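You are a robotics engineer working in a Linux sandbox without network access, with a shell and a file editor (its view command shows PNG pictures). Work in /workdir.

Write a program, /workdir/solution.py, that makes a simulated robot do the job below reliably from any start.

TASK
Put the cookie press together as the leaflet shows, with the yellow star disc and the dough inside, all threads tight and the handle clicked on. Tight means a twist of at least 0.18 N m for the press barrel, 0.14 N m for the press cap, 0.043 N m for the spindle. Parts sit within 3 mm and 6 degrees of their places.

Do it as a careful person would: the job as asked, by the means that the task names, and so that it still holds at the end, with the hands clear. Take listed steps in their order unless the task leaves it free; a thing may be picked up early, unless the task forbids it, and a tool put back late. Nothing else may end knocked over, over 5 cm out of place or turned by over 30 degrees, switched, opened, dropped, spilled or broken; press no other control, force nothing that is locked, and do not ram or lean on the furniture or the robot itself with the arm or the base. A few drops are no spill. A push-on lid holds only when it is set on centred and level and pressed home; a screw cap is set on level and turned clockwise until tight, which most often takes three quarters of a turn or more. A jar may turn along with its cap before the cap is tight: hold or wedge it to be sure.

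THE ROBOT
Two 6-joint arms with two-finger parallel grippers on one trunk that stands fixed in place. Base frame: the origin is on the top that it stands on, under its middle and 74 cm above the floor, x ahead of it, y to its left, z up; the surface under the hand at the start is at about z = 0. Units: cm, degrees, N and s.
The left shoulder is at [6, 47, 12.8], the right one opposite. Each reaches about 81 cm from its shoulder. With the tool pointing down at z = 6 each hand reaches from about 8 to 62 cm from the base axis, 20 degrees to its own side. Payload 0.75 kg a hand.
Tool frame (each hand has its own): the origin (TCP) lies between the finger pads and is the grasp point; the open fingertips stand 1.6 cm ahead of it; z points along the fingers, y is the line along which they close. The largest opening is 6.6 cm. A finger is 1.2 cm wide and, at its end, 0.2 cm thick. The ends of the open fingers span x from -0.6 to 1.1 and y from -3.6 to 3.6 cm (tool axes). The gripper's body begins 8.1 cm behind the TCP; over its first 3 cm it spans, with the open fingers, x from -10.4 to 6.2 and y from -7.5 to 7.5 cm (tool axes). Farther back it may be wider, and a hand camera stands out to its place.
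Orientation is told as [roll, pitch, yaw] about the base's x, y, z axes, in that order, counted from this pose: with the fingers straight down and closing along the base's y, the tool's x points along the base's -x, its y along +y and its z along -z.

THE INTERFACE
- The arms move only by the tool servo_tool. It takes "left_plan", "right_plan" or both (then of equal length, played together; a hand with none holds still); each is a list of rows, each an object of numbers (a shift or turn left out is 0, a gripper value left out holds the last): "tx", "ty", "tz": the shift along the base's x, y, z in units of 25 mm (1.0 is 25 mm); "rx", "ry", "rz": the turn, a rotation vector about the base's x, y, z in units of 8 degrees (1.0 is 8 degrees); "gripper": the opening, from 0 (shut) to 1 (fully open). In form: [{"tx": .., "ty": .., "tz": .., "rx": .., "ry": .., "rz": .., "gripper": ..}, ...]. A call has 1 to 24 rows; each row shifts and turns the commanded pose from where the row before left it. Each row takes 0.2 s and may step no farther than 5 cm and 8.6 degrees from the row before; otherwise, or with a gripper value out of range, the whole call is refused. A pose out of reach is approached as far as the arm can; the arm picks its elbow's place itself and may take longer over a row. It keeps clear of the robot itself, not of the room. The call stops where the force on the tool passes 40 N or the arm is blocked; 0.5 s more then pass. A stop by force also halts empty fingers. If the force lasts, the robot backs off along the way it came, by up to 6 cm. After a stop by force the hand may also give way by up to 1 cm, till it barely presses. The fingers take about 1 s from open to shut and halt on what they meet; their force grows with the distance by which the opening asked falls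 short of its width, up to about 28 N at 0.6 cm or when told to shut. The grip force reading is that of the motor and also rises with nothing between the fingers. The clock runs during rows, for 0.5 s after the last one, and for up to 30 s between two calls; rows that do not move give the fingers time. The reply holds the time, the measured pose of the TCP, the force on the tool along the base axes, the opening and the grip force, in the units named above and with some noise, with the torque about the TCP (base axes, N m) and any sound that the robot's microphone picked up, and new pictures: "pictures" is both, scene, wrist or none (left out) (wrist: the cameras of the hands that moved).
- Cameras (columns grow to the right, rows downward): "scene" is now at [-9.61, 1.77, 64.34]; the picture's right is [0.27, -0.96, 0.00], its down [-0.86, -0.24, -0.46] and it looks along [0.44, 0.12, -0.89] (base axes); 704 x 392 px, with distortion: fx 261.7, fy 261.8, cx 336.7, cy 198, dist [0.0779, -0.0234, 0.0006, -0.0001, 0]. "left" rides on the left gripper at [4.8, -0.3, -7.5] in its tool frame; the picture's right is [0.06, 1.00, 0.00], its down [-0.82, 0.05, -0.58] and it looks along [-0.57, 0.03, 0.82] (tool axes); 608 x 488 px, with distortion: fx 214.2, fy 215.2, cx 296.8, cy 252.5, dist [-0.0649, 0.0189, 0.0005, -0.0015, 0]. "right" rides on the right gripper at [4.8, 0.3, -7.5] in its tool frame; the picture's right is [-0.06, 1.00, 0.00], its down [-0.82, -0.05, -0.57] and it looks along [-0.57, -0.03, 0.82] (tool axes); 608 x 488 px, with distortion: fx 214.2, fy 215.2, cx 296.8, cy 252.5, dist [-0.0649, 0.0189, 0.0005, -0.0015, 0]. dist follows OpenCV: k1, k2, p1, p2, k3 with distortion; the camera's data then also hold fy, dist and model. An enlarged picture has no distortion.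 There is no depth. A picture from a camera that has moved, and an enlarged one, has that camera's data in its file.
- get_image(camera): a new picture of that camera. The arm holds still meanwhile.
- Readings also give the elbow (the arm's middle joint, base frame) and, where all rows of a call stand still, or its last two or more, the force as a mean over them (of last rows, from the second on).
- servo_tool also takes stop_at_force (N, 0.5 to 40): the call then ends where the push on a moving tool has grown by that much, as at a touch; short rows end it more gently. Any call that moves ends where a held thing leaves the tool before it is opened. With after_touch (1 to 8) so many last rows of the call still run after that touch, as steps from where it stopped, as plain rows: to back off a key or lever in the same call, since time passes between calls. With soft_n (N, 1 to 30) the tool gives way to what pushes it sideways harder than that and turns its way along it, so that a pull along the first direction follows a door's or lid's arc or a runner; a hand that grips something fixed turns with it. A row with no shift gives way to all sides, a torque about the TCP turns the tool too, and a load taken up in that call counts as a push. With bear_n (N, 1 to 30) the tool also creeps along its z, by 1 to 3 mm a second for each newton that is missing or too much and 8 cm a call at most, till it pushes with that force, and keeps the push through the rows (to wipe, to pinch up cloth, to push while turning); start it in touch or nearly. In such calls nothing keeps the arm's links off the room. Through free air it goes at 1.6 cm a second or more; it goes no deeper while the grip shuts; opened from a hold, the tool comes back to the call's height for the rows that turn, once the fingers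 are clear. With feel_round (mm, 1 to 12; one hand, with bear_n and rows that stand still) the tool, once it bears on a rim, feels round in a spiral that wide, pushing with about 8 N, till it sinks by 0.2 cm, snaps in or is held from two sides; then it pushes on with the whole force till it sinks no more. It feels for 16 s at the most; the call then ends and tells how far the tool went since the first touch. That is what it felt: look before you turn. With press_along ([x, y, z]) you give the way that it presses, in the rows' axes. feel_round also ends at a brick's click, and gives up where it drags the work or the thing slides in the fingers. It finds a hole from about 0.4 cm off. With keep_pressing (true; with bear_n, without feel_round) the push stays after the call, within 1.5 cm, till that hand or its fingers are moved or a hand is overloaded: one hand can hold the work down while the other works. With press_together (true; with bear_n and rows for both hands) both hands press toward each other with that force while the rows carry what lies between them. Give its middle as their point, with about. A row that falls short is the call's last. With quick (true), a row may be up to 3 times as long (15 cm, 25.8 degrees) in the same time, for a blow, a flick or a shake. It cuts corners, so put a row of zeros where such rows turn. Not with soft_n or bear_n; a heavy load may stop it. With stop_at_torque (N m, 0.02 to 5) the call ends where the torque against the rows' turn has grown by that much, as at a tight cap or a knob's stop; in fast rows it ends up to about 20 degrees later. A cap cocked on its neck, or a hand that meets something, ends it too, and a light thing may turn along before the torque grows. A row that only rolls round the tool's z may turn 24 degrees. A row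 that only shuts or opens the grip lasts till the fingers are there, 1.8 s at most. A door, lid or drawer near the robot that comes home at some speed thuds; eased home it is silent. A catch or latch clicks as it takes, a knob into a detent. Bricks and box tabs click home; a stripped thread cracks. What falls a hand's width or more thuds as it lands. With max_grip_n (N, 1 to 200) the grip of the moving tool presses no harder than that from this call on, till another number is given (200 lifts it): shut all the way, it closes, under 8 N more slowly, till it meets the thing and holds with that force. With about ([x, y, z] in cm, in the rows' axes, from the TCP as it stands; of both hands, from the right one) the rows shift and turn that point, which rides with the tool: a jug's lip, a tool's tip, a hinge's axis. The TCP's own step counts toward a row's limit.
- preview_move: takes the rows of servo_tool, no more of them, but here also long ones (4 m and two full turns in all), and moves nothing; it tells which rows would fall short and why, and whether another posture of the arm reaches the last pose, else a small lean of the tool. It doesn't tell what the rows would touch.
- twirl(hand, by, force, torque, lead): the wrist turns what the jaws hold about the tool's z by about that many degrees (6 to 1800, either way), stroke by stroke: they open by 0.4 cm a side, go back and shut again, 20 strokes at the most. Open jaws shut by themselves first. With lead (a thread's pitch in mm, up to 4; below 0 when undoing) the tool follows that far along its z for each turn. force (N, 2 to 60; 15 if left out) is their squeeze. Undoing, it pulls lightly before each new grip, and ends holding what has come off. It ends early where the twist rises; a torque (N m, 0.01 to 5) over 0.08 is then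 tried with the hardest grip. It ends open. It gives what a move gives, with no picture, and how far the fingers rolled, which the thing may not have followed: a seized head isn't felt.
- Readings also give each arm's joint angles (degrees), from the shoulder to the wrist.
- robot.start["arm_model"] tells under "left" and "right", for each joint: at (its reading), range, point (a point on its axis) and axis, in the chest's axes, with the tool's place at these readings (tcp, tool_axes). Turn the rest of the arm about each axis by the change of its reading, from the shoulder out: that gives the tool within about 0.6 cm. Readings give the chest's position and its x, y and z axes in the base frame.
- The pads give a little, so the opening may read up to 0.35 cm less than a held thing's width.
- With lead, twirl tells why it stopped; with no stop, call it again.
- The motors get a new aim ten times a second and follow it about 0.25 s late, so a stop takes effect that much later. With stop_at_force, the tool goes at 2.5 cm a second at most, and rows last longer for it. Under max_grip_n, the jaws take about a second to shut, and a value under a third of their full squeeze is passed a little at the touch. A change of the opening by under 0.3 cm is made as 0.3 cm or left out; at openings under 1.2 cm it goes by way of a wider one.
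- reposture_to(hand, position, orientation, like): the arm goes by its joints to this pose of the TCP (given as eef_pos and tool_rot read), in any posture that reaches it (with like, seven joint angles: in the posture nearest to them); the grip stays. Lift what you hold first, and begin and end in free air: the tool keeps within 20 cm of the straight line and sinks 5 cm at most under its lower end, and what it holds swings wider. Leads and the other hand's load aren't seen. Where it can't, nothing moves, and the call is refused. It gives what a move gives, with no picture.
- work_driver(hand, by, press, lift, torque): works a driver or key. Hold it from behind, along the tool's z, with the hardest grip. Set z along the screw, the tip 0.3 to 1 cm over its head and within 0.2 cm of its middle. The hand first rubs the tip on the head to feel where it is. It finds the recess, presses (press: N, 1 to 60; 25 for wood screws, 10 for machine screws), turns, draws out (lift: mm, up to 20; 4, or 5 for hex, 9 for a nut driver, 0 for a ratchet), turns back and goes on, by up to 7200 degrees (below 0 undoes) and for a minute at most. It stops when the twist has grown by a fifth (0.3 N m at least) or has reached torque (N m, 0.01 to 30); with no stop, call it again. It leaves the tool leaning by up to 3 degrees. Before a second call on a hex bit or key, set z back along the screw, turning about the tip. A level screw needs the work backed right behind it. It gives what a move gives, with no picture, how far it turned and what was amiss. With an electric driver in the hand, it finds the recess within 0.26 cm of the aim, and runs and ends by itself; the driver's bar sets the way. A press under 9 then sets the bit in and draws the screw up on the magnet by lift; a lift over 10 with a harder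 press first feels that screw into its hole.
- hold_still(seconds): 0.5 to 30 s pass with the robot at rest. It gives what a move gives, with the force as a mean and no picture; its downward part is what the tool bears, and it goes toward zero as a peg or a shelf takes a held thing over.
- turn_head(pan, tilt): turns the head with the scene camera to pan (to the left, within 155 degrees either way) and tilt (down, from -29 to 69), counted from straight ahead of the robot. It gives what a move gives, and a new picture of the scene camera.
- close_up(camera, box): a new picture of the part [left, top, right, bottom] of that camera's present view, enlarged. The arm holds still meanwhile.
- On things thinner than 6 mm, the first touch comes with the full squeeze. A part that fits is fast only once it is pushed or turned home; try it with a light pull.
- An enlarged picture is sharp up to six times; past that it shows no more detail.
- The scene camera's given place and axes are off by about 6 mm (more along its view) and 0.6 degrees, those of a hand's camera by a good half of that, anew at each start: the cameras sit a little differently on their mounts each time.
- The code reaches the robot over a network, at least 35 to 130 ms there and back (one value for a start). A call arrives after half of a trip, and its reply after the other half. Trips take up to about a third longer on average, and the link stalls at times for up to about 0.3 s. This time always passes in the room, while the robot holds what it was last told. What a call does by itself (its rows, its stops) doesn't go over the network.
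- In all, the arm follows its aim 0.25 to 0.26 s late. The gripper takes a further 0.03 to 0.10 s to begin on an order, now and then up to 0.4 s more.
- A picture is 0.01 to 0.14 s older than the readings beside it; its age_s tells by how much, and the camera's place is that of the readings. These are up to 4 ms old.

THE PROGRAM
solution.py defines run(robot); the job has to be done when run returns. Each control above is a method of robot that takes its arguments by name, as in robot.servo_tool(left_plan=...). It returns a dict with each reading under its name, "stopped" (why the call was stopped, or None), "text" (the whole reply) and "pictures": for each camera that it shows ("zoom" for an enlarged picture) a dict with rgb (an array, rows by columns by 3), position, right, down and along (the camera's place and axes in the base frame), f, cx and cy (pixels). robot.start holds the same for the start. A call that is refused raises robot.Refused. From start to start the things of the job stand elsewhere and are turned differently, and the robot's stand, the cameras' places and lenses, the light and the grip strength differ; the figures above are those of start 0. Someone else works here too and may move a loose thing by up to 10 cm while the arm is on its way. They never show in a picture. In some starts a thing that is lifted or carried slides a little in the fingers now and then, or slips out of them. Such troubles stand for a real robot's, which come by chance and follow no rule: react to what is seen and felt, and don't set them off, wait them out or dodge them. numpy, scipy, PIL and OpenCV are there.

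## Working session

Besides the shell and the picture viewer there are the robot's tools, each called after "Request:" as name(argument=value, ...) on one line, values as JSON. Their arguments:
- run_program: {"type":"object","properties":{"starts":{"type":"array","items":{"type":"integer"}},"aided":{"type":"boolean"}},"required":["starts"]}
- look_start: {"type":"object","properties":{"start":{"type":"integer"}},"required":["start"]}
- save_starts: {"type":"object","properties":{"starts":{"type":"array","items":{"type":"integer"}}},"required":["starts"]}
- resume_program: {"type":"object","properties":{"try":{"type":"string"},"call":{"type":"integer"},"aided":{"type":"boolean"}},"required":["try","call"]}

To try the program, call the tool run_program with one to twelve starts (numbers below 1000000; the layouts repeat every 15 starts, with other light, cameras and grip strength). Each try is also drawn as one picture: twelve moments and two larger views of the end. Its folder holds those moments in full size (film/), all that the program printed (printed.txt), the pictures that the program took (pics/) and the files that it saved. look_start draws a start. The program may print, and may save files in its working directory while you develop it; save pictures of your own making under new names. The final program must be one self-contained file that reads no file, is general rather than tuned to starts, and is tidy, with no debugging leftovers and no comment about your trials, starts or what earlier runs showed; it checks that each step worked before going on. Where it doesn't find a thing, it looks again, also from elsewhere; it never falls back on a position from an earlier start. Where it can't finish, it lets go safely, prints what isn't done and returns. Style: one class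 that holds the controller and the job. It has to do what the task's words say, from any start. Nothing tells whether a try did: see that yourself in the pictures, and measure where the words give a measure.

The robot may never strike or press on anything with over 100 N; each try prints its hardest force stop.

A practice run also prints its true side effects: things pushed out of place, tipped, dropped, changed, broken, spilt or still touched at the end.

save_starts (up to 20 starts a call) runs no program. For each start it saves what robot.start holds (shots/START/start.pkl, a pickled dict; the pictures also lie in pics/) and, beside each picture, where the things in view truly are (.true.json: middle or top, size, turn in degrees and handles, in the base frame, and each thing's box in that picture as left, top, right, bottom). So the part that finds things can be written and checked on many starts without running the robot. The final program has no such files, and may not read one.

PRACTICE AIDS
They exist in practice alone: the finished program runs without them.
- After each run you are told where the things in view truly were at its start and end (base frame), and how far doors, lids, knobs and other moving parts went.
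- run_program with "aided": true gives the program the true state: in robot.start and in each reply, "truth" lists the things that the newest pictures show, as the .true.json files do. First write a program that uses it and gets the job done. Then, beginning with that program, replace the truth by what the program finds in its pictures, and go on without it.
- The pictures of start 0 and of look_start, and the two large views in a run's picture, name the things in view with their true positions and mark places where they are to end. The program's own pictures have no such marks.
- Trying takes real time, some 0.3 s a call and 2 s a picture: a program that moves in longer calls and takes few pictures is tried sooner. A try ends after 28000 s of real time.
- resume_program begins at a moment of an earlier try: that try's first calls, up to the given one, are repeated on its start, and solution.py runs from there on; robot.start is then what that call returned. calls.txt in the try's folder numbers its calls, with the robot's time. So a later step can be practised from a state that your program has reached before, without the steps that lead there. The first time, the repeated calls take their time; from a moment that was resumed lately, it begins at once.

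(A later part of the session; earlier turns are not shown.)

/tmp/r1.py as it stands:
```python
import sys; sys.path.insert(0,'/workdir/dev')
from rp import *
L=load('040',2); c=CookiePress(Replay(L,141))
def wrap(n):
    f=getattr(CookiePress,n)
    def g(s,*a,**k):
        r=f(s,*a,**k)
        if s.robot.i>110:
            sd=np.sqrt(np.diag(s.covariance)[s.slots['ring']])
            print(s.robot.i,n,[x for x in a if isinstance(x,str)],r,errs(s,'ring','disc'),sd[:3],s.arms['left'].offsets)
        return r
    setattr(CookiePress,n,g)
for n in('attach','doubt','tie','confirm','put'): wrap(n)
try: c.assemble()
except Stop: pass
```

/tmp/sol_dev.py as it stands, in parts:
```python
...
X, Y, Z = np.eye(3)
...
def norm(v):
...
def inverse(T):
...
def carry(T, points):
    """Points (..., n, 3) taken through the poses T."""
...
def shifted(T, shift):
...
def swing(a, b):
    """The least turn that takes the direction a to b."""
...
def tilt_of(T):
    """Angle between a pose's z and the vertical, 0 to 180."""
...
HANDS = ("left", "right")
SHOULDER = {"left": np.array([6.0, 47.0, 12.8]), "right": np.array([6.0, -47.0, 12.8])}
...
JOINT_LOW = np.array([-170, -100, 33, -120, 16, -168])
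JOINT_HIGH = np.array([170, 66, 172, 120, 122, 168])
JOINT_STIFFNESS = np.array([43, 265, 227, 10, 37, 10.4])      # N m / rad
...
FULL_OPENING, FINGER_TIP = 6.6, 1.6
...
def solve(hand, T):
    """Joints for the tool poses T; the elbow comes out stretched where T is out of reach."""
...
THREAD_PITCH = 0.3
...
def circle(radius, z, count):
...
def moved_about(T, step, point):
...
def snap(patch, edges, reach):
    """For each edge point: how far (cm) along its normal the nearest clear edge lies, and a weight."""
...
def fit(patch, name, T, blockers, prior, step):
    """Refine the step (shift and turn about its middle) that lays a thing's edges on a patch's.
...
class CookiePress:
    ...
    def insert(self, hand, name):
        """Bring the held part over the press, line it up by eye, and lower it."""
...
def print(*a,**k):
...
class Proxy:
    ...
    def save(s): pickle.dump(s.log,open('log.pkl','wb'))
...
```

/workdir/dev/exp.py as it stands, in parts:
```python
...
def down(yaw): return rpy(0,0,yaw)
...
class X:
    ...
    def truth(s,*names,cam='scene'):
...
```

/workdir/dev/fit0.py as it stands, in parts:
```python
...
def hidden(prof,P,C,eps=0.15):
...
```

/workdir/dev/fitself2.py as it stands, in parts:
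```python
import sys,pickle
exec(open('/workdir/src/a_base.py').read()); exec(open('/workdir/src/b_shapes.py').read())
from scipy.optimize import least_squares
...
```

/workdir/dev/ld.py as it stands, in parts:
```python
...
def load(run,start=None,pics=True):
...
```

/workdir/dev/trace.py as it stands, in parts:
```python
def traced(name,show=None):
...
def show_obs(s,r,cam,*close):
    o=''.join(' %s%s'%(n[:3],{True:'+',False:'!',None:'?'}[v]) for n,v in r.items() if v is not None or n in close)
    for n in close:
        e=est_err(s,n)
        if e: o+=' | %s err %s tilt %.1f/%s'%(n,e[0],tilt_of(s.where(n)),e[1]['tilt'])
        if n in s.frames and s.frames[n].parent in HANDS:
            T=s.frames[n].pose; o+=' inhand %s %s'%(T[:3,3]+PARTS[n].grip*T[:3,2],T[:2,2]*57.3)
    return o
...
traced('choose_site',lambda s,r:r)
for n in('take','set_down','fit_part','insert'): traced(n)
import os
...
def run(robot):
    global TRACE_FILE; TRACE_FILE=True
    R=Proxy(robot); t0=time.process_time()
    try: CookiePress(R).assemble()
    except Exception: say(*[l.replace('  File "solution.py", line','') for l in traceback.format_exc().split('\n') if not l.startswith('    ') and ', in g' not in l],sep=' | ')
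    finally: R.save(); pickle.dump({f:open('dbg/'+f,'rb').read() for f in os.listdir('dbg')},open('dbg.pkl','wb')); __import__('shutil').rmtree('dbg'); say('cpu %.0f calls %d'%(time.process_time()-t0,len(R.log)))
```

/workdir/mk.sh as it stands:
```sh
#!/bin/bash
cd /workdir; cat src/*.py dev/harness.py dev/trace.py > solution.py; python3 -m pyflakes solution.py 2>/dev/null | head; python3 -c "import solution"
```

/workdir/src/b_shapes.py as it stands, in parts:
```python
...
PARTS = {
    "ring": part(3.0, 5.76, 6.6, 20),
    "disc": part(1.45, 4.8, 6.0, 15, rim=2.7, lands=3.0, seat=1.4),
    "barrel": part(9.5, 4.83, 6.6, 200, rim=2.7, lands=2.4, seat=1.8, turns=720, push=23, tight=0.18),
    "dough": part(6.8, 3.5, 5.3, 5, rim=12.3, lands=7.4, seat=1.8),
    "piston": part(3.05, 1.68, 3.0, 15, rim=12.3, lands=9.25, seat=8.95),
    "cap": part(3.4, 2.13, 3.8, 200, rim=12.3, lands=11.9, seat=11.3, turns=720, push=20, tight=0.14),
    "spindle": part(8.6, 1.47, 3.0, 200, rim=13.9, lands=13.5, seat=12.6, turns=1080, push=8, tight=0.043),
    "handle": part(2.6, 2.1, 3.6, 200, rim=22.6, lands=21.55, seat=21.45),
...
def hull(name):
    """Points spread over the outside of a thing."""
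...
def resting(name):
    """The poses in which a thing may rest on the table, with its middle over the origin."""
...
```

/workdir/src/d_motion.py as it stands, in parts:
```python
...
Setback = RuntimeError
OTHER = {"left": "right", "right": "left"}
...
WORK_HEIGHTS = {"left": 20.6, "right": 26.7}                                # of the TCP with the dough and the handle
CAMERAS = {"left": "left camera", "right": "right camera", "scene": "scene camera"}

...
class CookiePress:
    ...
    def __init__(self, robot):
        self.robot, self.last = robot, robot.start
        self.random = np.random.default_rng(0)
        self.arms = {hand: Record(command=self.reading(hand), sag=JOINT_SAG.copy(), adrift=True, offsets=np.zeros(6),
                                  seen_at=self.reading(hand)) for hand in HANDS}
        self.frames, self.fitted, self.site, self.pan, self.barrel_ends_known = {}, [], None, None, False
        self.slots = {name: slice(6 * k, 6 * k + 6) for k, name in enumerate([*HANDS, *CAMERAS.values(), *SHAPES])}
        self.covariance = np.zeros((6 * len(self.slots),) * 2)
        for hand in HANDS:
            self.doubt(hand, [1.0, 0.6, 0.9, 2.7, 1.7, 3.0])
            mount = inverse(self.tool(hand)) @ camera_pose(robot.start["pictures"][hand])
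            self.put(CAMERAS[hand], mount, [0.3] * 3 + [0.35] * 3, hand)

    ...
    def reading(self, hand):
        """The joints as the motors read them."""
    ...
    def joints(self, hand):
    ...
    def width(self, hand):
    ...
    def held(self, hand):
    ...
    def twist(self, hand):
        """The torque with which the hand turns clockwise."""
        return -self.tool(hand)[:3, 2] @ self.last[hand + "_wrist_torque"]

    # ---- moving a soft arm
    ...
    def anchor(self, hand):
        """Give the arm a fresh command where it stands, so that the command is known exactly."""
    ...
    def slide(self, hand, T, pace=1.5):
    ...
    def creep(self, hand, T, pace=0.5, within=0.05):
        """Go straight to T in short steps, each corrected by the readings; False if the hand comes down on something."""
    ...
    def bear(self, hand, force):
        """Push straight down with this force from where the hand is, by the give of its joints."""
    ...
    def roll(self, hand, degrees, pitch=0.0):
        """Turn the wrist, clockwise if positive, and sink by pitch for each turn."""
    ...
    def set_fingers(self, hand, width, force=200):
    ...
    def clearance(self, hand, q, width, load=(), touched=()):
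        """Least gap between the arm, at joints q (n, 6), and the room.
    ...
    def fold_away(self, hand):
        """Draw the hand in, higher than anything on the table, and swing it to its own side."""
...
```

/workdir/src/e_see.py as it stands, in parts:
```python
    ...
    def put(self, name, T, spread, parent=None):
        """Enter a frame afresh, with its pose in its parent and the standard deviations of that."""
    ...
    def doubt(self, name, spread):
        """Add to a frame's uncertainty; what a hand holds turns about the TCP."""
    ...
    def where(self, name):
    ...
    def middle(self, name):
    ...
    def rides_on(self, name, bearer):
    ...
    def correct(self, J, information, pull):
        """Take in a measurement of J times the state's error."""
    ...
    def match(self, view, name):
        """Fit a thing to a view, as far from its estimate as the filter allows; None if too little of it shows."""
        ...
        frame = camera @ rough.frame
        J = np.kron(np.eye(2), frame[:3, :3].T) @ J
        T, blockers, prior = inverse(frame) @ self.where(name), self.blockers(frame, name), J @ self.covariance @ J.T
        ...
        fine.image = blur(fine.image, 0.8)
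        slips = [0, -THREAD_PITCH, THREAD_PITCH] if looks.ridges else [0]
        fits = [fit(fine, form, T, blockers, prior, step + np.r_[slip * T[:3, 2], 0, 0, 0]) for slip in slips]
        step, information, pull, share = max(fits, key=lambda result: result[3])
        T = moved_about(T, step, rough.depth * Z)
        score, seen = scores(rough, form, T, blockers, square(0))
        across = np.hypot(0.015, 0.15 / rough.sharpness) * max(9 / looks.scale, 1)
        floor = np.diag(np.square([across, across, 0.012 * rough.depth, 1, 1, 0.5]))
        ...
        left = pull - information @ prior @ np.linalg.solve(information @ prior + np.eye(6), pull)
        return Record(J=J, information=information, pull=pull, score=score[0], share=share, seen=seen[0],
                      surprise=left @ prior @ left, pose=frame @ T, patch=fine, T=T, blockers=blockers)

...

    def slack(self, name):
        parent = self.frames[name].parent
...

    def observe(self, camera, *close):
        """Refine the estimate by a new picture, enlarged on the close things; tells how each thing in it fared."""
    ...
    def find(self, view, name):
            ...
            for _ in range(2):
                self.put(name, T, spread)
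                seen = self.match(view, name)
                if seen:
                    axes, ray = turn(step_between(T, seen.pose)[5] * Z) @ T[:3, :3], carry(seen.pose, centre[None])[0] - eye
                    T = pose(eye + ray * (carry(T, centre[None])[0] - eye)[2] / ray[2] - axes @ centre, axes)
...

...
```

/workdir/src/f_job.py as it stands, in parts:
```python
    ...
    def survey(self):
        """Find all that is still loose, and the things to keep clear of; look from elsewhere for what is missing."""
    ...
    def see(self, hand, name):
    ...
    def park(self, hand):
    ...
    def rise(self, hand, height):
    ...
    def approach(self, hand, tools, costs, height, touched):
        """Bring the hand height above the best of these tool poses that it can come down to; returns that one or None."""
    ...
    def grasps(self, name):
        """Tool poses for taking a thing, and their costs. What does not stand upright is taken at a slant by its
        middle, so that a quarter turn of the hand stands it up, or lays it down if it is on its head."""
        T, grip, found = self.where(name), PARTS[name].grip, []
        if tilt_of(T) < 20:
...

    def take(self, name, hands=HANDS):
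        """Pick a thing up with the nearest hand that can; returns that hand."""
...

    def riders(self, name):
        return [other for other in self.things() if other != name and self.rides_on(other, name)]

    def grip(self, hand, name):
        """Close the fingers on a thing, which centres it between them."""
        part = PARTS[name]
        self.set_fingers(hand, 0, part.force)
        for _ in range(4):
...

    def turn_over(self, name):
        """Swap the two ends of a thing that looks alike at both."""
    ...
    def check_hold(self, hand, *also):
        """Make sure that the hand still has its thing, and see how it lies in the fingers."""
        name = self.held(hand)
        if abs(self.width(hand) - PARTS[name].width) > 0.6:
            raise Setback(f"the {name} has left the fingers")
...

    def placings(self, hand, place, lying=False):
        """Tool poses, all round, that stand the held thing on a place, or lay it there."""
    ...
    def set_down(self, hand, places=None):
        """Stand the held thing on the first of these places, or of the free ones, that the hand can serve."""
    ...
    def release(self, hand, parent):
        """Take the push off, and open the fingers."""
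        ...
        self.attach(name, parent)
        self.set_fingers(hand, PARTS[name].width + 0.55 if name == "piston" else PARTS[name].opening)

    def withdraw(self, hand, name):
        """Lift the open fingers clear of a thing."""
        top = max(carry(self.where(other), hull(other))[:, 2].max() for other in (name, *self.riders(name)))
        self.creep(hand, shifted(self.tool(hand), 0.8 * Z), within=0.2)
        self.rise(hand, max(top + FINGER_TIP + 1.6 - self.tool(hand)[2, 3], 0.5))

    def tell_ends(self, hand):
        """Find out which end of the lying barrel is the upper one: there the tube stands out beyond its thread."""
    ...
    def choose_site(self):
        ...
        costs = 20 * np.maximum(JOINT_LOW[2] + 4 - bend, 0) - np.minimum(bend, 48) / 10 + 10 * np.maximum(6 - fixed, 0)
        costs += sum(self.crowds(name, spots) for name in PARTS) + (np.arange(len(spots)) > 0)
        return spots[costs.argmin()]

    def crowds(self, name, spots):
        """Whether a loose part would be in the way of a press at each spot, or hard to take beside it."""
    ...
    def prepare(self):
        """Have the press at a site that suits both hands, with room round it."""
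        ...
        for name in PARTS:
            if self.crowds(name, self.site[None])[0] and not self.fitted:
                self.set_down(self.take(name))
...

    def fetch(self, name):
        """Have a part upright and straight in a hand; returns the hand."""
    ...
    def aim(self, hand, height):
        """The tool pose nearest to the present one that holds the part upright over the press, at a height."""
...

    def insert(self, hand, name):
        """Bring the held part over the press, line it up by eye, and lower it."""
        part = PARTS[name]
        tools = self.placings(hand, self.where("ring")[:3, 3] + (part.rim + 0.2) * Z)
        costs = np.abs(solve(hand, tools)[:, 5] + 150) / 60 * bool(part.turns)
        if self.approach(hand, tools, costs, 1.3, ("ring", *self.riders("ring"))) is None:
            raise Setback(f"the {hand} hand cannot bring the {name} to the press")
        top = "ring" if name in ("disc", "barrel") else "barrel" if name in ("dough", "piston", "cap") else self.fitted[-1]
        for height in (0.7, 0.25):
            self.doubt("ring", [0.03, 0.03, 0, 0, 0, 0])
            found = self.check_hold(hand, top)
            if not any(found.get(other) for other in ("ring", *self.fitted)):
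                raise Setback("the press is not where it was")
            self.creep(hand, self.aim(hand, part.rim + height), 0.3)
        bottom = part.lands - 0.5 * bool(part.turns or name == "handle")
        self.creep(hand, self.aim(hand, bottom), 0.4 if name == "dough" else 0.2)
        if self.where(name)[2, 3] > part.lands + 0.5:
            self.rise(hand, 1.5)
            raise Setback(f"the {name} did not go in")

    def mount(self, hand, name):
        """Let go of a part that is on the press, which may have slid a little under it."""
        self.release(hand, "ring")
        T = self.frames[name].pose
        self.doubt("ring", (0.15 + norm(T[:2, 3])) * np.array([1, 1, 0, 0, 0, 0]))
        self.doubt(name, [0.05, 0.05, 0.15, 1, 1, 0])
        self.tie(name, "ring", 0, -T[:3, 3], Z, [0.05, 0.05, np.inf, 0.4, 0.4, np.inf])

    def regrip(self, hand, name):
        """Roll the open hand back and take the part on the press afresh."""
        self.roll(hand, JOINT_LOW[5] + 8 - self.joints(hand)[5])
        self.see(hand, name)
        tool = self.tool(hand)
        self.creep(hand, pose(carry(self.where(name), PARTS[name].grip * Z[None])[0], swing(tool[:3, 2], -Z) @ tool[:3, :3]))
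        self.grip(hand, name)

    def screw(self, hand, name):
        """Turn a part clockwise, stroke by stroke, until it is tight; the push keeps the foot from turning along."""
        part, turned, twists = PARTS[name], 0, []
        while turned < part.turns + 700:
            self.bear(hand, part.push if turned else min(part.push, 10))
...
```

```bash
cd /workdir/dev; cat > /tmp/r2.py <<'E'
import sys; sys.path.insert(0,'/workdir/dev')
from ld import *
np.set_printoptions(precision=2,suppress=True,linewidth=170)
for run,a,b in(('039',254,297),('040',266,293)):
    L=load(run,2,False)
    for i in range(a,b):
        e=L[i]
        if 'joint' in e and len(e['kw']['left_plan'])>3:
            h,c,r,s,n=e['joint']; print(run,i,'lag',c-r,'tw_lag %.3f'%((c-r)[5]*.1815),'tw',-e['left_wrist_torque'][2],'F',e['left_contact_force'],'z',e['left_eef_pos'][2])
print(L[290]['left_tool_rot'],L[290]['left_joint angles'],L[290]['left_eef_pos'])
E
python3 /tmp/r2.py
```

```text
039 256 lag [-0.04  0.82 -0.24  0.24  0.34 -0.22] tw_lag -0.041 tw -0.03 F [-1.4, 4.6, 11.7] z 11.92
039 257 lag [ 0.    0.55  0.19  0.06 -0.01  0.34] tw_lag 0.062 tw -0.05 F [-1.9, 8.8, 10.0] z 11.85
039 258 lag [ 0.06  0.59  0.12 -0.05  0.04  0.42] tw_lag 0.077 tw -0.05 F [-0.4, -2.5, 11.6] z 11.79
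039 259 lag [ 0.16  0.56  0.08 -0.17  0.13  0.18] tw_lag 0.033 tw -0.09 F [-0.3, -1.2, 12.5] z 11.69
039 260 lag [ 0.15  0.57  0.08 -0.14  0.01  0.22] tw_lag 0.040 tw -0.02 F [0.0, -5.5, 17.4] z 11.64
039 261 lag [ 0.13  0.52  0.12 -0.17 -0.07  0.22] tw_lag 0.040 tw -0.03 F [0.8, -8.5, 17.9] z 11.58
039 262 lag [-0.04 -0.38 -0.78  0.14  0.14 -0.06] tw_lag -0.011 tw -0.0 F [-0.4, -1.1, 4.5] z 11.58
039 265 lag [ 0.01 -0.51 -0.75 -0.05  0.48 -0.66] tw_lag -0.119 tw 0.07 F [1.1, -3.5, 2.1] z 11.48
039 273 lag [-0.02  1.57  0.98  0.02  0.77 -0.19] tw_lag -0.035 tw -0.02 F [1.6, -13.2, 25.7] z 11.68
039 274 lag [-0.05  1.57  0.95  0.02  0.93  0.12] tw_lag 0.022 tw -0.04 F [0.4, -5.0, 20.9] z 11.61
039 275 lag [-0.06  1.49  1.05  0.08  0.83  0.26] tw_lag 0.047 tw -0.06 F [0.6, -2.7, 21.2] z 11.54
039 276 lag [-0.07  1.56  0.92  0.15  0.92  0.3 ] tw_lag 0.055 tw -0.06 F [0.7, -7.7, 22.2] z 11.48
039 277 lag [-0.08  1.59  0.86  0.16  0.94  0.27] tw_lag 0.049 tw -0.02 F [1.2, -10.8, 24.5] z 11.42
039 278 lag [-0.04  1.57  0.85  0.06  0.92  0.21] tw_lag 0.037 tw -0.02 F [-0.2, -5.3, 22.1] z 11.35
039 279 lag [-0.09 -1.41 -0.67  0.25  0.46 -0.03] tw_lag -0.005 tw -0.06 F [2.4, -11.8, 2.4] z 11.36
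039 282 lag [ 0.03 -1.42 -0.93 -0.02  0.28 -0.67] tw_lag -0.122 tw -0.0 F [0.1, -2.2, -3.2] z 11.22
039 291 lag [-0.04  1.94  0.97 -0.    0.41 -0.08] tw_lag -0.015 tw 0.05 F [-0.3, -7.2, 28.5] z 11.36
039 292 lag [-0.09  1.81  1.14 -0.1   0.48  0.5 ] tw_lag 0.091 tw -0.05 F [0.9, -5.9, 26.6] z 11.28
039 293 lag [-0.03  0.48  0.34  0.16  0.43  1.71] tw_lag 0.310 tw -0.31 F [-0.3, -1.7, 13.7] z 9.69
039 294 lag [-0.59  0.08 -0.26 -0.36  0.52  1.35] tw_lag 0.244 tw -0.26 F [1.6, 3.8, 12.1] z 9.0
039 295 lag [-0.09 -0.95 -0.85  0.1   0.42  0.13] tw_lag 0.024 tw -0.05 F [1.9, -7.7, 6.0] z 9.0
040 267 lag [-0.02 -0.19  0.82 -0.02  0.03 -0.47] tw_lag -0.085 tw 0.05 F [0.2, 1.0, 9.8] z 12.24
040 268 lag [ 0.21 -0.27  0.22  0.16  0.08  0.69] tw_lag 0.126 tw -0.12 F [-0.7, -0.1, 6.7] z 11.81
040 269 lag [-0.01 -0.48  0.14 -0.11  0.22  0.98] tw_lag 0.179 tw -0.13 F [-0.7, 2.4, 5.4] z 11.53
040 270 lag [-0.08 -0.48  0.19 -0.04  0.07  0.74] tw_lag 0.134 tw -0.11 F [0.6, -2.5, 6.0] z 11.5
040 271 lag [-0.01 -0.48  0.21  0.05 -0.03  0.99] tw_lag 0.179 tw -0.13 F [-0.7, 0.1, 5.5] z 11.46
040 272 lag [ 0.03 -0.43  0.14 -0.07 -0.01  1.04] tw_lag 0.190 tw -0.09 F [-1.8, 9.1, 3.7] z 11.42
040 273 lag [-0.01 -1.28  0.1  -0.21 -0.07  0.46] tw_lag 0.083 tw -0.07 F [-1.8, 8.1, -0.2] z 11.43
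040 276 lag [-0.01 -1.25 -0.35  0.05  0.05 -0.44] tw_lag -0.080 tw 0.02 F [-0.8, 1.6, -0.4] z 11.23
040 286 lag [-0.14  0.76  1.23 -0.17  0.21  0.16] tw_lag 0.028 tw 0.02 F [-0.1, 4.5, 15.3] z 11.47
040 287 lag [ 0.12  0.87  1.04 -0.08  0.13  1.85] tw_lag 0.336 tw -0.24 F [-0.7, 2.1, 17.1] z 11.42
040 288 lag [-0.06  0.9   1.07 -0.02  0.11  1.72] tw_lag 0.312 tw -0.14 F [0.6, -5.5, 21.5] z 11.4
040 289 lag [-0.17  0.85  1.19  0.12 -0.08  1.46] tw_lag 0.265 tw -0.19 F [1.8, -7.7, 23.3] z 11.37
040 290 lag [-0.19  0.91  1.17  0.1  -0.01  1.42] tw_lag 0.257 tw -0.22 F [1.7, -8.3, 23.0] z 11.35
040 291 lag [-0.04  0.99  1.09  0.03  0.35  1.55] tw_lag 0.282 tw -0.22 F [1.7, -6.4, 23.6] z 11.33
040 292 lag [-0.19 -2.04  0.1   0.07 -0.22  0.35] tw_lag 0.063 tw -0.04 F [2.0, -7.7, 1.5] z 11.34
[-0.9, -2.7, 179.7] [80.7, 28.3, 0.0, 71.5, 2.5, 81.6, -100.0] [12.98, -1.06, 11.35]
```

```bash
cd /workdir; python3 - <<'E'
import re
p='src/e_see.py'; s=open(p).read()
old=s[s.index("        slips = [0, -THREAD_PITCH"):s.index("        T = moved_about(T, step, rough.depth * Z)")]
new='''        best = fit(fine, form, T, blockers, prior, step)
        starts = [step + np.r_[slip * T[:3, 2], 0, 0, 0] for slip in (-THREAD_PITCH, THREAD_PITCH) if looks.ridges]
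        if best[3] < 0.8 and wander > 0.1:
            follows = prior[:, :2] @ np.linalg.inv(prior[:2, :2] + 1e-3 * np.eye(2))
            starts += [np.zeros(6), *(step + circle(0.33, 0, 6)[:, :2] @ follows.T)]
        fits = [best] + [fit(fine, form, T, blockers, prior, start) for start in starts]
        step, information, pull, share = max(fits, key=lambda result: result[3])
'''
s=s.replace(old,new)
s=s.replace("across = np.hypot(0.015, 0.15 / rough.sharpness) * max(9 / looks.scale, 1)","across = np.hypot(0.015, 0.15 / rough.sharpness) * max(9 / looks.scale, 1) + 0.5 * max(0.65 - share, 0)")
old=s[s.index("        return Record(J=J, information"):s.index("    def slack(self")]
new='''        sure = score[0] > 0.15 and share > 0.4 and score[0] + share > 0.85 and left @ prior @ left < 25
        return Record(J=J, information=information, pull=pull, score=score[0], share=share, seen=seen[0], sure=sure,
                      pose=frame @ T, patch=fine, T=T, blockers=blockers, surprise=left @ prior @ left)

    def confirm(self, view, name, slack=None):
        """Refine the estimate by a thing in a view: True if it is there, False if not, None if it is hidden.

        slack: how far it may have shifted, should it not be just where it is thought to be."""
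        seen, covariance = self.match(view, name), self.covariance.copy()
        if seen is None:
            return None
        if slack is not None and not (seen.sure and seen.share > 0.7):
            self.doubt(name, slack)
            wider = self.match(view, name)
            if wider and wider.sure and wider.share > seen.sure * (seen.share + 0.15):
                seen = wider
            else:
                self.covariance = covariance
        if seen.sure:
            self.correct(seen.J, seen.information, seen.pull)
            return True
        return False if seen.seen > 0.5 else None

'''
s=s.replace(old,new); open(p,'w').write(s)
E
cd dev; sed -i 's/if s.robot.i>110:/if s.robot.i>126 and (n!="confirm" or a[1] in ("ring","disc")):/' /tmp/r1.py; python3 /tmp/r1.py
```

```text
diverged at 91 get_image servo_tool
```

```bash
cd /workdir; cp -r src /tmp/src_bak4; python3 - <<'E'
p='src/f_job.py'; s=open(p).read()
def rep(a,b,cnt=1):
    global s
    assert s.count(a)>=1,a
    s=s.replace(a,b)
# take = reach + lift
old=s[s.index("    def take(self, name, hands=HANDS):"):s.index("    def riders(self")]
new='''    def top_of(self, name):
        return max(carry(self.where(other), hull(other))[:, 2].max() for other in (name, *self.riders(name)))

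    def reach(self, name):
        """Take hold of a thing with the nearest hand that can; returns that hand."""
        for hand in sorted(HANDS, key=lambda hand: norm(SHOULDER[hand] - self.middle(name))):
            self.park(OTHER[hand])
            if name == "barrel" and not self.barrel_ends_known and tilt_of(self.where(name)) > 20:
                self.tell_ends(hand)
            tools, costs = self.grasps(name)
            clear = self.top_of(name) + FINGER_TIP + 0.6 - tools[0, 2, 3]
            self.set_fingers(hand, self.parts[name].opening)
            grasp = self.approach(hand, tools, costs, clear + 2.5, ("table", *self.riders(name), name))
            if grasp is not None:
                break
        else:
            raise Setback(f"no hand can get at the {name}")
        on_part = inverse(self.where(name)) @ grasp
        self.see(hand, name)
        self.slide(hand, shifted(self.where(name) @ on_part, clear * Z))
        self.see(hand, name)
        self.creep(hand, shifted(self.where(name) @ on_part, clear * Z), within=0.1)
        if not self.creep(hand, self.where(name) @ on_part) and self.tool(hand)[2, 3] > grasp[2, 3] + 0.4:
            raise Setback(f"the fingers came down on something at the {name}")
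        self.see(hand, name)
        self.creep(hand, self.where(name) @ on_part)
        self.grip(hand, name)
        return hand

    def take(self, name):
        hand = self.reach(name)
        self.rise(hand, 4 if name == "spindle" else 1.6)
        self.check_hold(hand)
        return hand

'''
rep(old,new)
rep('''        top = max(carry(self.where(other), hull(other))[:, 2].max() for other in (name, *self.riders(name)))
''','')
rep("max(top + FINGER_TIP + 1.6 -","max(self.top_of(name) + FINGER_TIP + 1.6 -")
rep('''        costs += sum(self.crowds(name, spots) for name in PARTS) + (np.arange(len(spots)) > 0)
''','''        costs += sum(self.crowds(name, spots) for name in PARTS) * (4 if "barrel" in self.fitted else 1)
        costs[0] -= 1 + bool(self.fitted)
''')
rep('[0] and not self.fitted:','[0] and "barrel" not in self.fitted:')
old=s[s.index("    def insert(self"):]
new='''    def insert(self, hand, name):
        """Bring the held part over the press, line it up by eye, and lower it; lift and aim anew if it meets the rim."""
        part = PARTS[name]
        tools = self.placings(hand, self.where("ring")[:3, 3] + (part.rim + 0.2) * Z)
        costs = np.abs(solve(hand, tools)[:, 5] + 150) / 60 * bool(part.turns)
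        if self.approach(hand, tools, costs, 1.3, ("ring", *self.riders("ring"))) is None:
            raise Setback(f"the {hand} hand cannot bring the {name} to the press")
        self.line_up(hand, 0.03, 0.7)
        for doubt, aside in ((0.03, 0), (0.3, 0), (0.1, 0.15), (0.1, -0.15)):
            shift = aside * self.tool(hand)[:3, 0]
            self.line_up(hand, doubt, 0.25, shift)
            bottom = part.lands - 0.5 * bool(part.turns or name == "handle")
            self.creep(hand, shifted(self.aim(hand, bottom), shift), 0.4 if name == "dough" else 0.2)
            if part.turns:
                self.bear(hand, part.push / 3)
            if self.height_on_press(name) < part.lands + min(abs(part.rim - part.lands) / 2, 0.5) + 0.2 * (name == "disc"):
                return
            self.creep(hand, self.aim(hand, part.rim + 0.7))
        raise Setback(f"the {name} does not go in")

    def line_up(self, hand, doubt, gap, shift=0.0):
        """Look at the held part and the press, and bring the one over the other with a gap."""
        name = self.held(hand)
        self.doubt("ring", [doubt, doubt, 0, 0, 0, 0])
        found = self.check_hold(hand, "ring", *[other for other in self.fitted if PARTS[other].turns][-1:])
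        if not any(found.get(other) for other in ("ring", *self.fitted)):
            raise Setback("the press is not where it was")
        self.creep(hand, shifted(self.aim(hand, PARTS[name].rim + gap), shift), 0.3)

    def height_on_press(self, name):
        """How high a part's underside is in the press; infinite if it is elsewhere."""
        place = self.where(name)[:3, 3] - self.where("ring")[:3, 3]
        return place[2] if norm(place[:2]) < 2.5 and name != "ring" else np.inf

    def mount(self, hand, name):
        """Let go of a part that is on the press, which may have slid a little under it."""
        self.release(hand, "ring")
        T = self.frames[name].pose
        self.doubt("ring", (0.1 + norm(T[:2, 3])) * np.array([1, 1, 0, 0, 0, 0]))
        self.put(name, pose(max(T[2, 3], PARTS[name].seat) * Z, swing(T[:3, 2], Z) @ T[:3, :3]), SEATED, "ring")

    def regrip(self, hand, name):
        """Roll the open hand back and take the part on the press afresh."""
        self.roll(hand, JOINT_LOW[5] + 8 - self.joints(hand)[5])
        if not any(self.observe(hand, "ring", name)[other] for other in ("ring", name)):
            raise Setback("the press is not where it was")
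        tool = self.tool(hand)
        self.creep(hand, pose(carry(self.where(name), PARTS[name].grip * Z[None])[0], swing(tool[:3, 2], -Z) @ tool[:3, :3]))
        self.grip(hand, name)

    def screw(self, hand, name):
        """Turn a part clockwise, stroke by stroke, while a push keeps the foot from turning along. Tight is when the
        twist exceeds that of the running thread by more than is asked; tells whether it got there."""
        part = PARTS[name]
        while True:
            self.bear(hand, part.push * np.interp(self.turned - part.turns, [-part.turns, -400, 100, 500], [0.5, 1, 1, 1.35]))
            while (stroke := min(JOINT_HIGH[5] - 4 - self.joints(hand)[5], 66 if self.turned < part.turns - 130 else 33)) > 10:
                self.roll(hand, stroke, THREAD_PITCH)
                self.turned += stroke
                self.twists.append(self.twist(hand))
                wanted = part.tight * np.interp(self.turned - part.turns, [300, 700], [1.2, 1]) + 0.015
                if len(self.twists) > 4 and np.mean(self.twists[-2:]) - np.percentile(self.twists, 20) > wanted:
                    return True
            if self.turned > part.turns + 800:
                return False
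            self.mount(hand, name)
            self.regrip(hand, name)

    def click(self, hand):
        """Press the held handle home; tells whether it was heard to snap."""
        for force in range(8, 33, 4):
            self.bear(hand, force)
            if "snap" in self.last["text"] or "click" in self.last["text"]:
                return True
        return False

    def lift_out(self, hand):
        """Take the held part off the press and set it down."""
        name = self.held(hand)
        if self.height_on_press(name) < PARTS[name].rim + 1:
            self.creep(hand, shifted(self.tool(hand), (PARTS[name].rim + 1.3 - self.height_on_press(name)) * Z))
        self.set_down(hand)

    def fit_part(self, name):
        """One step of the leaflet; it goes on where an earlier attempt has left the part."""
        part = PARTS[name]
        if not self.rides_on(name, "ring"):
            self.prepare()
            hand = self.fetch(name)
            self.turned, self.twists, self.fast = 0, [], not (part.turns or name == "handle")
            self.insert(hand, name)
        else:
            hand = None if self.fast else self.reach(name)
        if not self.fast:
            missed_thread = name == "barrel" and not self.turned and self.height_on_press(name) < part.seat + 0.25
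            self.fast = not missed_thread and (self.screw(hand, name) if part.turns else self.click(hand))
        if not self.fast:
            self.turned = 0
            self.lift_out(hand)
            if name == "barrel":
                self.turn_over(name)
            raise Setback(f"the {name} does not take hold")
        if hand:
            self.mount(hand, name)
            self.withdraw(hand, "ring")
        if not self.in_place(name, hand):
            self.lose(name)
            raise Setback(f"the {name} is not in its place")
        self.fitted.append(name)
        if part.turns:
            self.parts["ring"] = Record(**vars(part) | {"grip": part.seat + part.grip})

    def in_place(self, name, hand):
        """Whether a camera sees a part in its place in the press."""
        self.put(name, pose(PARTS[name].seat * Z, self.frames[name].pose[:3, :3]), SEATED, "ring")
        if hand and self.observe(hand, "ring", name)[name]:
            return True
        for hand in HANDS:
            self.park(hand)
        return self.observe("scene", "ring", name)[name]

    # ---- the whole job

    def lose(self, name):
        """Think of a thing as lying somewhere below its last known place, until it is found again."""
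        self.put(name, shifted(resting(name)[0], self.middle(name) * [1, 1, 0]), [0.5, 0.5, 0.03, 0.2, 0.2, 6])

    def stand_back(self, hand):
        """Get a hand empty and out of the way, with what it held safe on the table or on the press."""
        name = self.held(hand)
        if self.arms[hand].adrift:
            self.anchor(hand)
        if name and abs(self.width(hand) - self.parts[name].width) > 0.6:
            self.lose(name)
        elif name and self.height_on_press(name) < PARTS[name].rim and (self.turned or self.fast):
            self.mount(hand, name)
        elif name:
            self.lift_out(hand)
        for _ in range(12):
            if self.clearance(hand, self.joints(hand)[None], self.width(hand))[0] < 1.2:
                self.rise(hand, 1.5)
        self.park(hand)

    def persist(self, step, *arguments):
        """Carry out a step; after a setback, stand back, look over the table again and begin it anew."""
        for attempts_left in reversed(range(ATTEMPTS)):
            try:
                for hand in HANDS:
                    self.stand_back(hand)
                self.survey()
                return step(*arguments)
            except Setback as setback:
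                print(f"Setback: {setback}.")
                if not attempts_left:
                    raise

    def assemble(self):
        for hand in HANDS:
            self.fold_away(hand)
        for hand in HANDS:
            self.persist(self.calibrate, hand)
        for name in list(PARTS)[1:]:
            self.persist(self.fit_part, name)
        for hand in HANDS:
            self.stand_back(hand)
'''
rep(old,new)
# the grip on the ring changes as the press grows
rep("T, grip, found = self.where(name), PARTS[name].grip, []","T, grip, found = self.where(name), self.parts[name].grip, []")
rep('''        part = PARTS[name]
        self.set_fingers(hand, 0, part.force)''','''        part = self.parts[name]
        self.set_fingers(hand, 0, part.force)''')
rep("if abs(self.width(hand) - PARTS[name].width) > 0.6:","if abs(self.width(hand) - self.parts[name].width) > 0.6:")
rep('PARTS[name].width + 0.55 if name == "piston" else PARTS[name].opening','PARTS[name].width + 0.55 if name == "piston" else self.parts[name].opening')
open(p,'w').write(s)

p='src/d_motion.py'; s=open(p).read()
rep('''        self.frames, self.fitted, self.site, self.pan, self.barrel_ends_known = {}, [], None, None, False
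''','''        self.frames, self.site, self.pan, self.barrel_ends_known = {}, None, None, False
        self.parts, self.fitted = dict(PARTS), []
        self.turned, self.twists, self.fast = 0, [], False      # how far the present part has got
''')
rep('''        """The torque with which the hand turns clockwise."""
        return -self.tool(hand)[:3, 2] @ self.last[hand + "_wrist_torque"]
''','''        """The torque with which the hand turns clockwise: the mean of the reading and of what the wrist's lag tells."""
        lag = np.radians(self.arms[hand].command[5] - self.reading(hand)[5])
        return (JOINT_STIFFNESS[5] * lag - self.tool(hand)[:3, 2] @ self.last[hand + "_wrist_torque"]) / 2
''')
rep('''CAMERAS = {''','''SEATED = [0.05, 0.05, 0.12, 0.7, 0.7, 3]                                    # how closely a part sits in the press
ATTEMPTS = 8
CAMERAS = {''')
open(p,'w').write(s)
p='src/b_shapes.py'; s=open(p).read()
rep("lands=2.4, seat=1.8, turns=720, push=23","lands=2.35, seat=1.8, turns=720, push=21")
rep('part(8.6, 1.47, 3.0, 200, rim=13.9, lands=13.5, seat=12.6, turns=1080, push=8,','part(8.6, 1.47, 3.0, 22, rim=13.9, lands=13.5, seat=12.6, turns=1080, push=7,')
open(p,'w').write(s)
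p='src/e_see.py'; s=open(p).read()
rep('''        self.put(name, T, spread)
        seen = self.match(view, name)
        self.doubt(name, [4, 4''','''        self.put(name, T, spread)
        self.barrel_ends_known &= name != "barrel"
        seen = self.match(view, name)
        self.doubt(name, [4, 4''')
open(p,'w').write(s)

p='dev/trace.py'; s=open(p).read()
rep("for n in('take','set_down','fit_part','insert'): traced(n)","""for n in('take','set_down','fit_part','lose'): traced(n)
traced('insert',lambda s,r,h,n:'height %.2f true %s'%(s.height_on_press(n),s.robot.truth.get(n,{}).get('centre')))
traced('in_place',lambda s,r,*a:r)
SNAP={}
def snapped(name):
    f=getattr(CookiePress,name)
    def g(s,*a):
        SNAP[len(s.robot.log)]=pickle.dumps(dict(fn=name,args=a,frames=s.frames,cov=s.covariance.astype('f4'),arms=s.arms,last={k:v for k,v in s.last.items() if k!='pictures'},fitted=s.fitted))
        return f(s,*a)
    setattr(CookiePress,name,g)
snapped('observe'); snapped('search'); snapped('look') if 0 else None""")
rep("finally: R.save();","finally: R.save(); __import__('gzip').open('snap.gz','wb',1).write(pickle.dumps(SNAP));")
rep("T[:3,3]+PARTS[n].grip*T[:3,2]","T[:3,3]+s.parts[n].grip*T[:3,2]")
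open(p,'w').write(s)
E
./mk.sh
```

```text
(no output)
```

Request:
run_program(starts=[2], aided=true)

```text
start 2: the program ran to its end; ended at 598 s after 681 calls; force stops 0; side effects: none; picture: runs/041_start2/film.png
truly, at the start (base frame, cm): press foot ring middle [12.8, -2.9, 1.4], turned -146.0 degrees; star disc middle [2.4, 22.5, 2.4], turned -61.0 degrees; dough log middle [12.9, 14.5, 3.6], turned -16.0 degrees; piston middle [12.4, -29.6, 1.4], turned 55.0 degrees; press barrel middle [34.0, 11.2, 2.5], turned 44.0 degrees; press cap middle [19.8, -44.3, 1.3], turned -5.0 degrees; spindle middle [17.2, -16.7, 5.8], turned -82.0 degrees; press handle middle [20.9, -34.4, 1.2], turned -118.0 degrees; leaflet middle [45.7, -30.0, 13.3], turned -81.0 degrees; spindle block middle [17.2, -16.7, 1.8], turned -82.0 degrees; dough saucer middle [20.5, 33.0, 0.4], turned -90.0 degrees; ribbon disc middle [3.7, 14.8, 2.4], turned -41.0 degrees; disc board middle [2.4, 22.5, 1.1], turned -81.0 degrees; flower disc middle [1.2, 30.2, 2.4], turned -81.0 degrees
truly, at the end (base frame, cm): press foot ring middle [13.7, -3.0, 1.4], turned 166.0 degrees; star disc middle [13.7, -3.0, 1.6], turned -90.0 degrees; dough log middle [13.8, -3.0, 5.4], turned -15.0 degrees; piston middle [13.6, -3.0, 10.3], turned 63.0 degrees; press barrel middle [13.7, -3.0, 7.0], turned 168.0 degrees; press cap middle [19.8, -44.3, 1.3], turned -5.0 degrees; spindle middle [17.2, -16.7, 5.8], turned -82.0 degrees; press handle middle [20.9, -34.4, 1.2], turned -118.0 degrees; spindle block middle [17.2, -16.7, 1.8], turned -82.0 degrees; leaflet middle [45.7, -30.0, 13.3], turned -81.0 degrees; dough saucer middle [20.5, 33.0, 0.4], turned -90.0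 degrees; flower disc middle [1.2, 30.2, 2.4], turned -81.0 degrees; disc board middle [2.4, 22.5, 1.1], turned -81.0 degrees; ribbon disc middle [3.7, 14.8, 2.4], turned -41.0 degrees
Traceback (most recent call last): |  1712, in run |  1594, in assemble |  1582, in persist |  1520, in fit_part |  1420, in fetch |  1263, in take |  1255, in reach |  753, in creep |  739, in nudge |  687, in drive |  1704, in servo |  666, in servo | RuntimeError: the right hand fell short | 
cpu 73 calls 682
```

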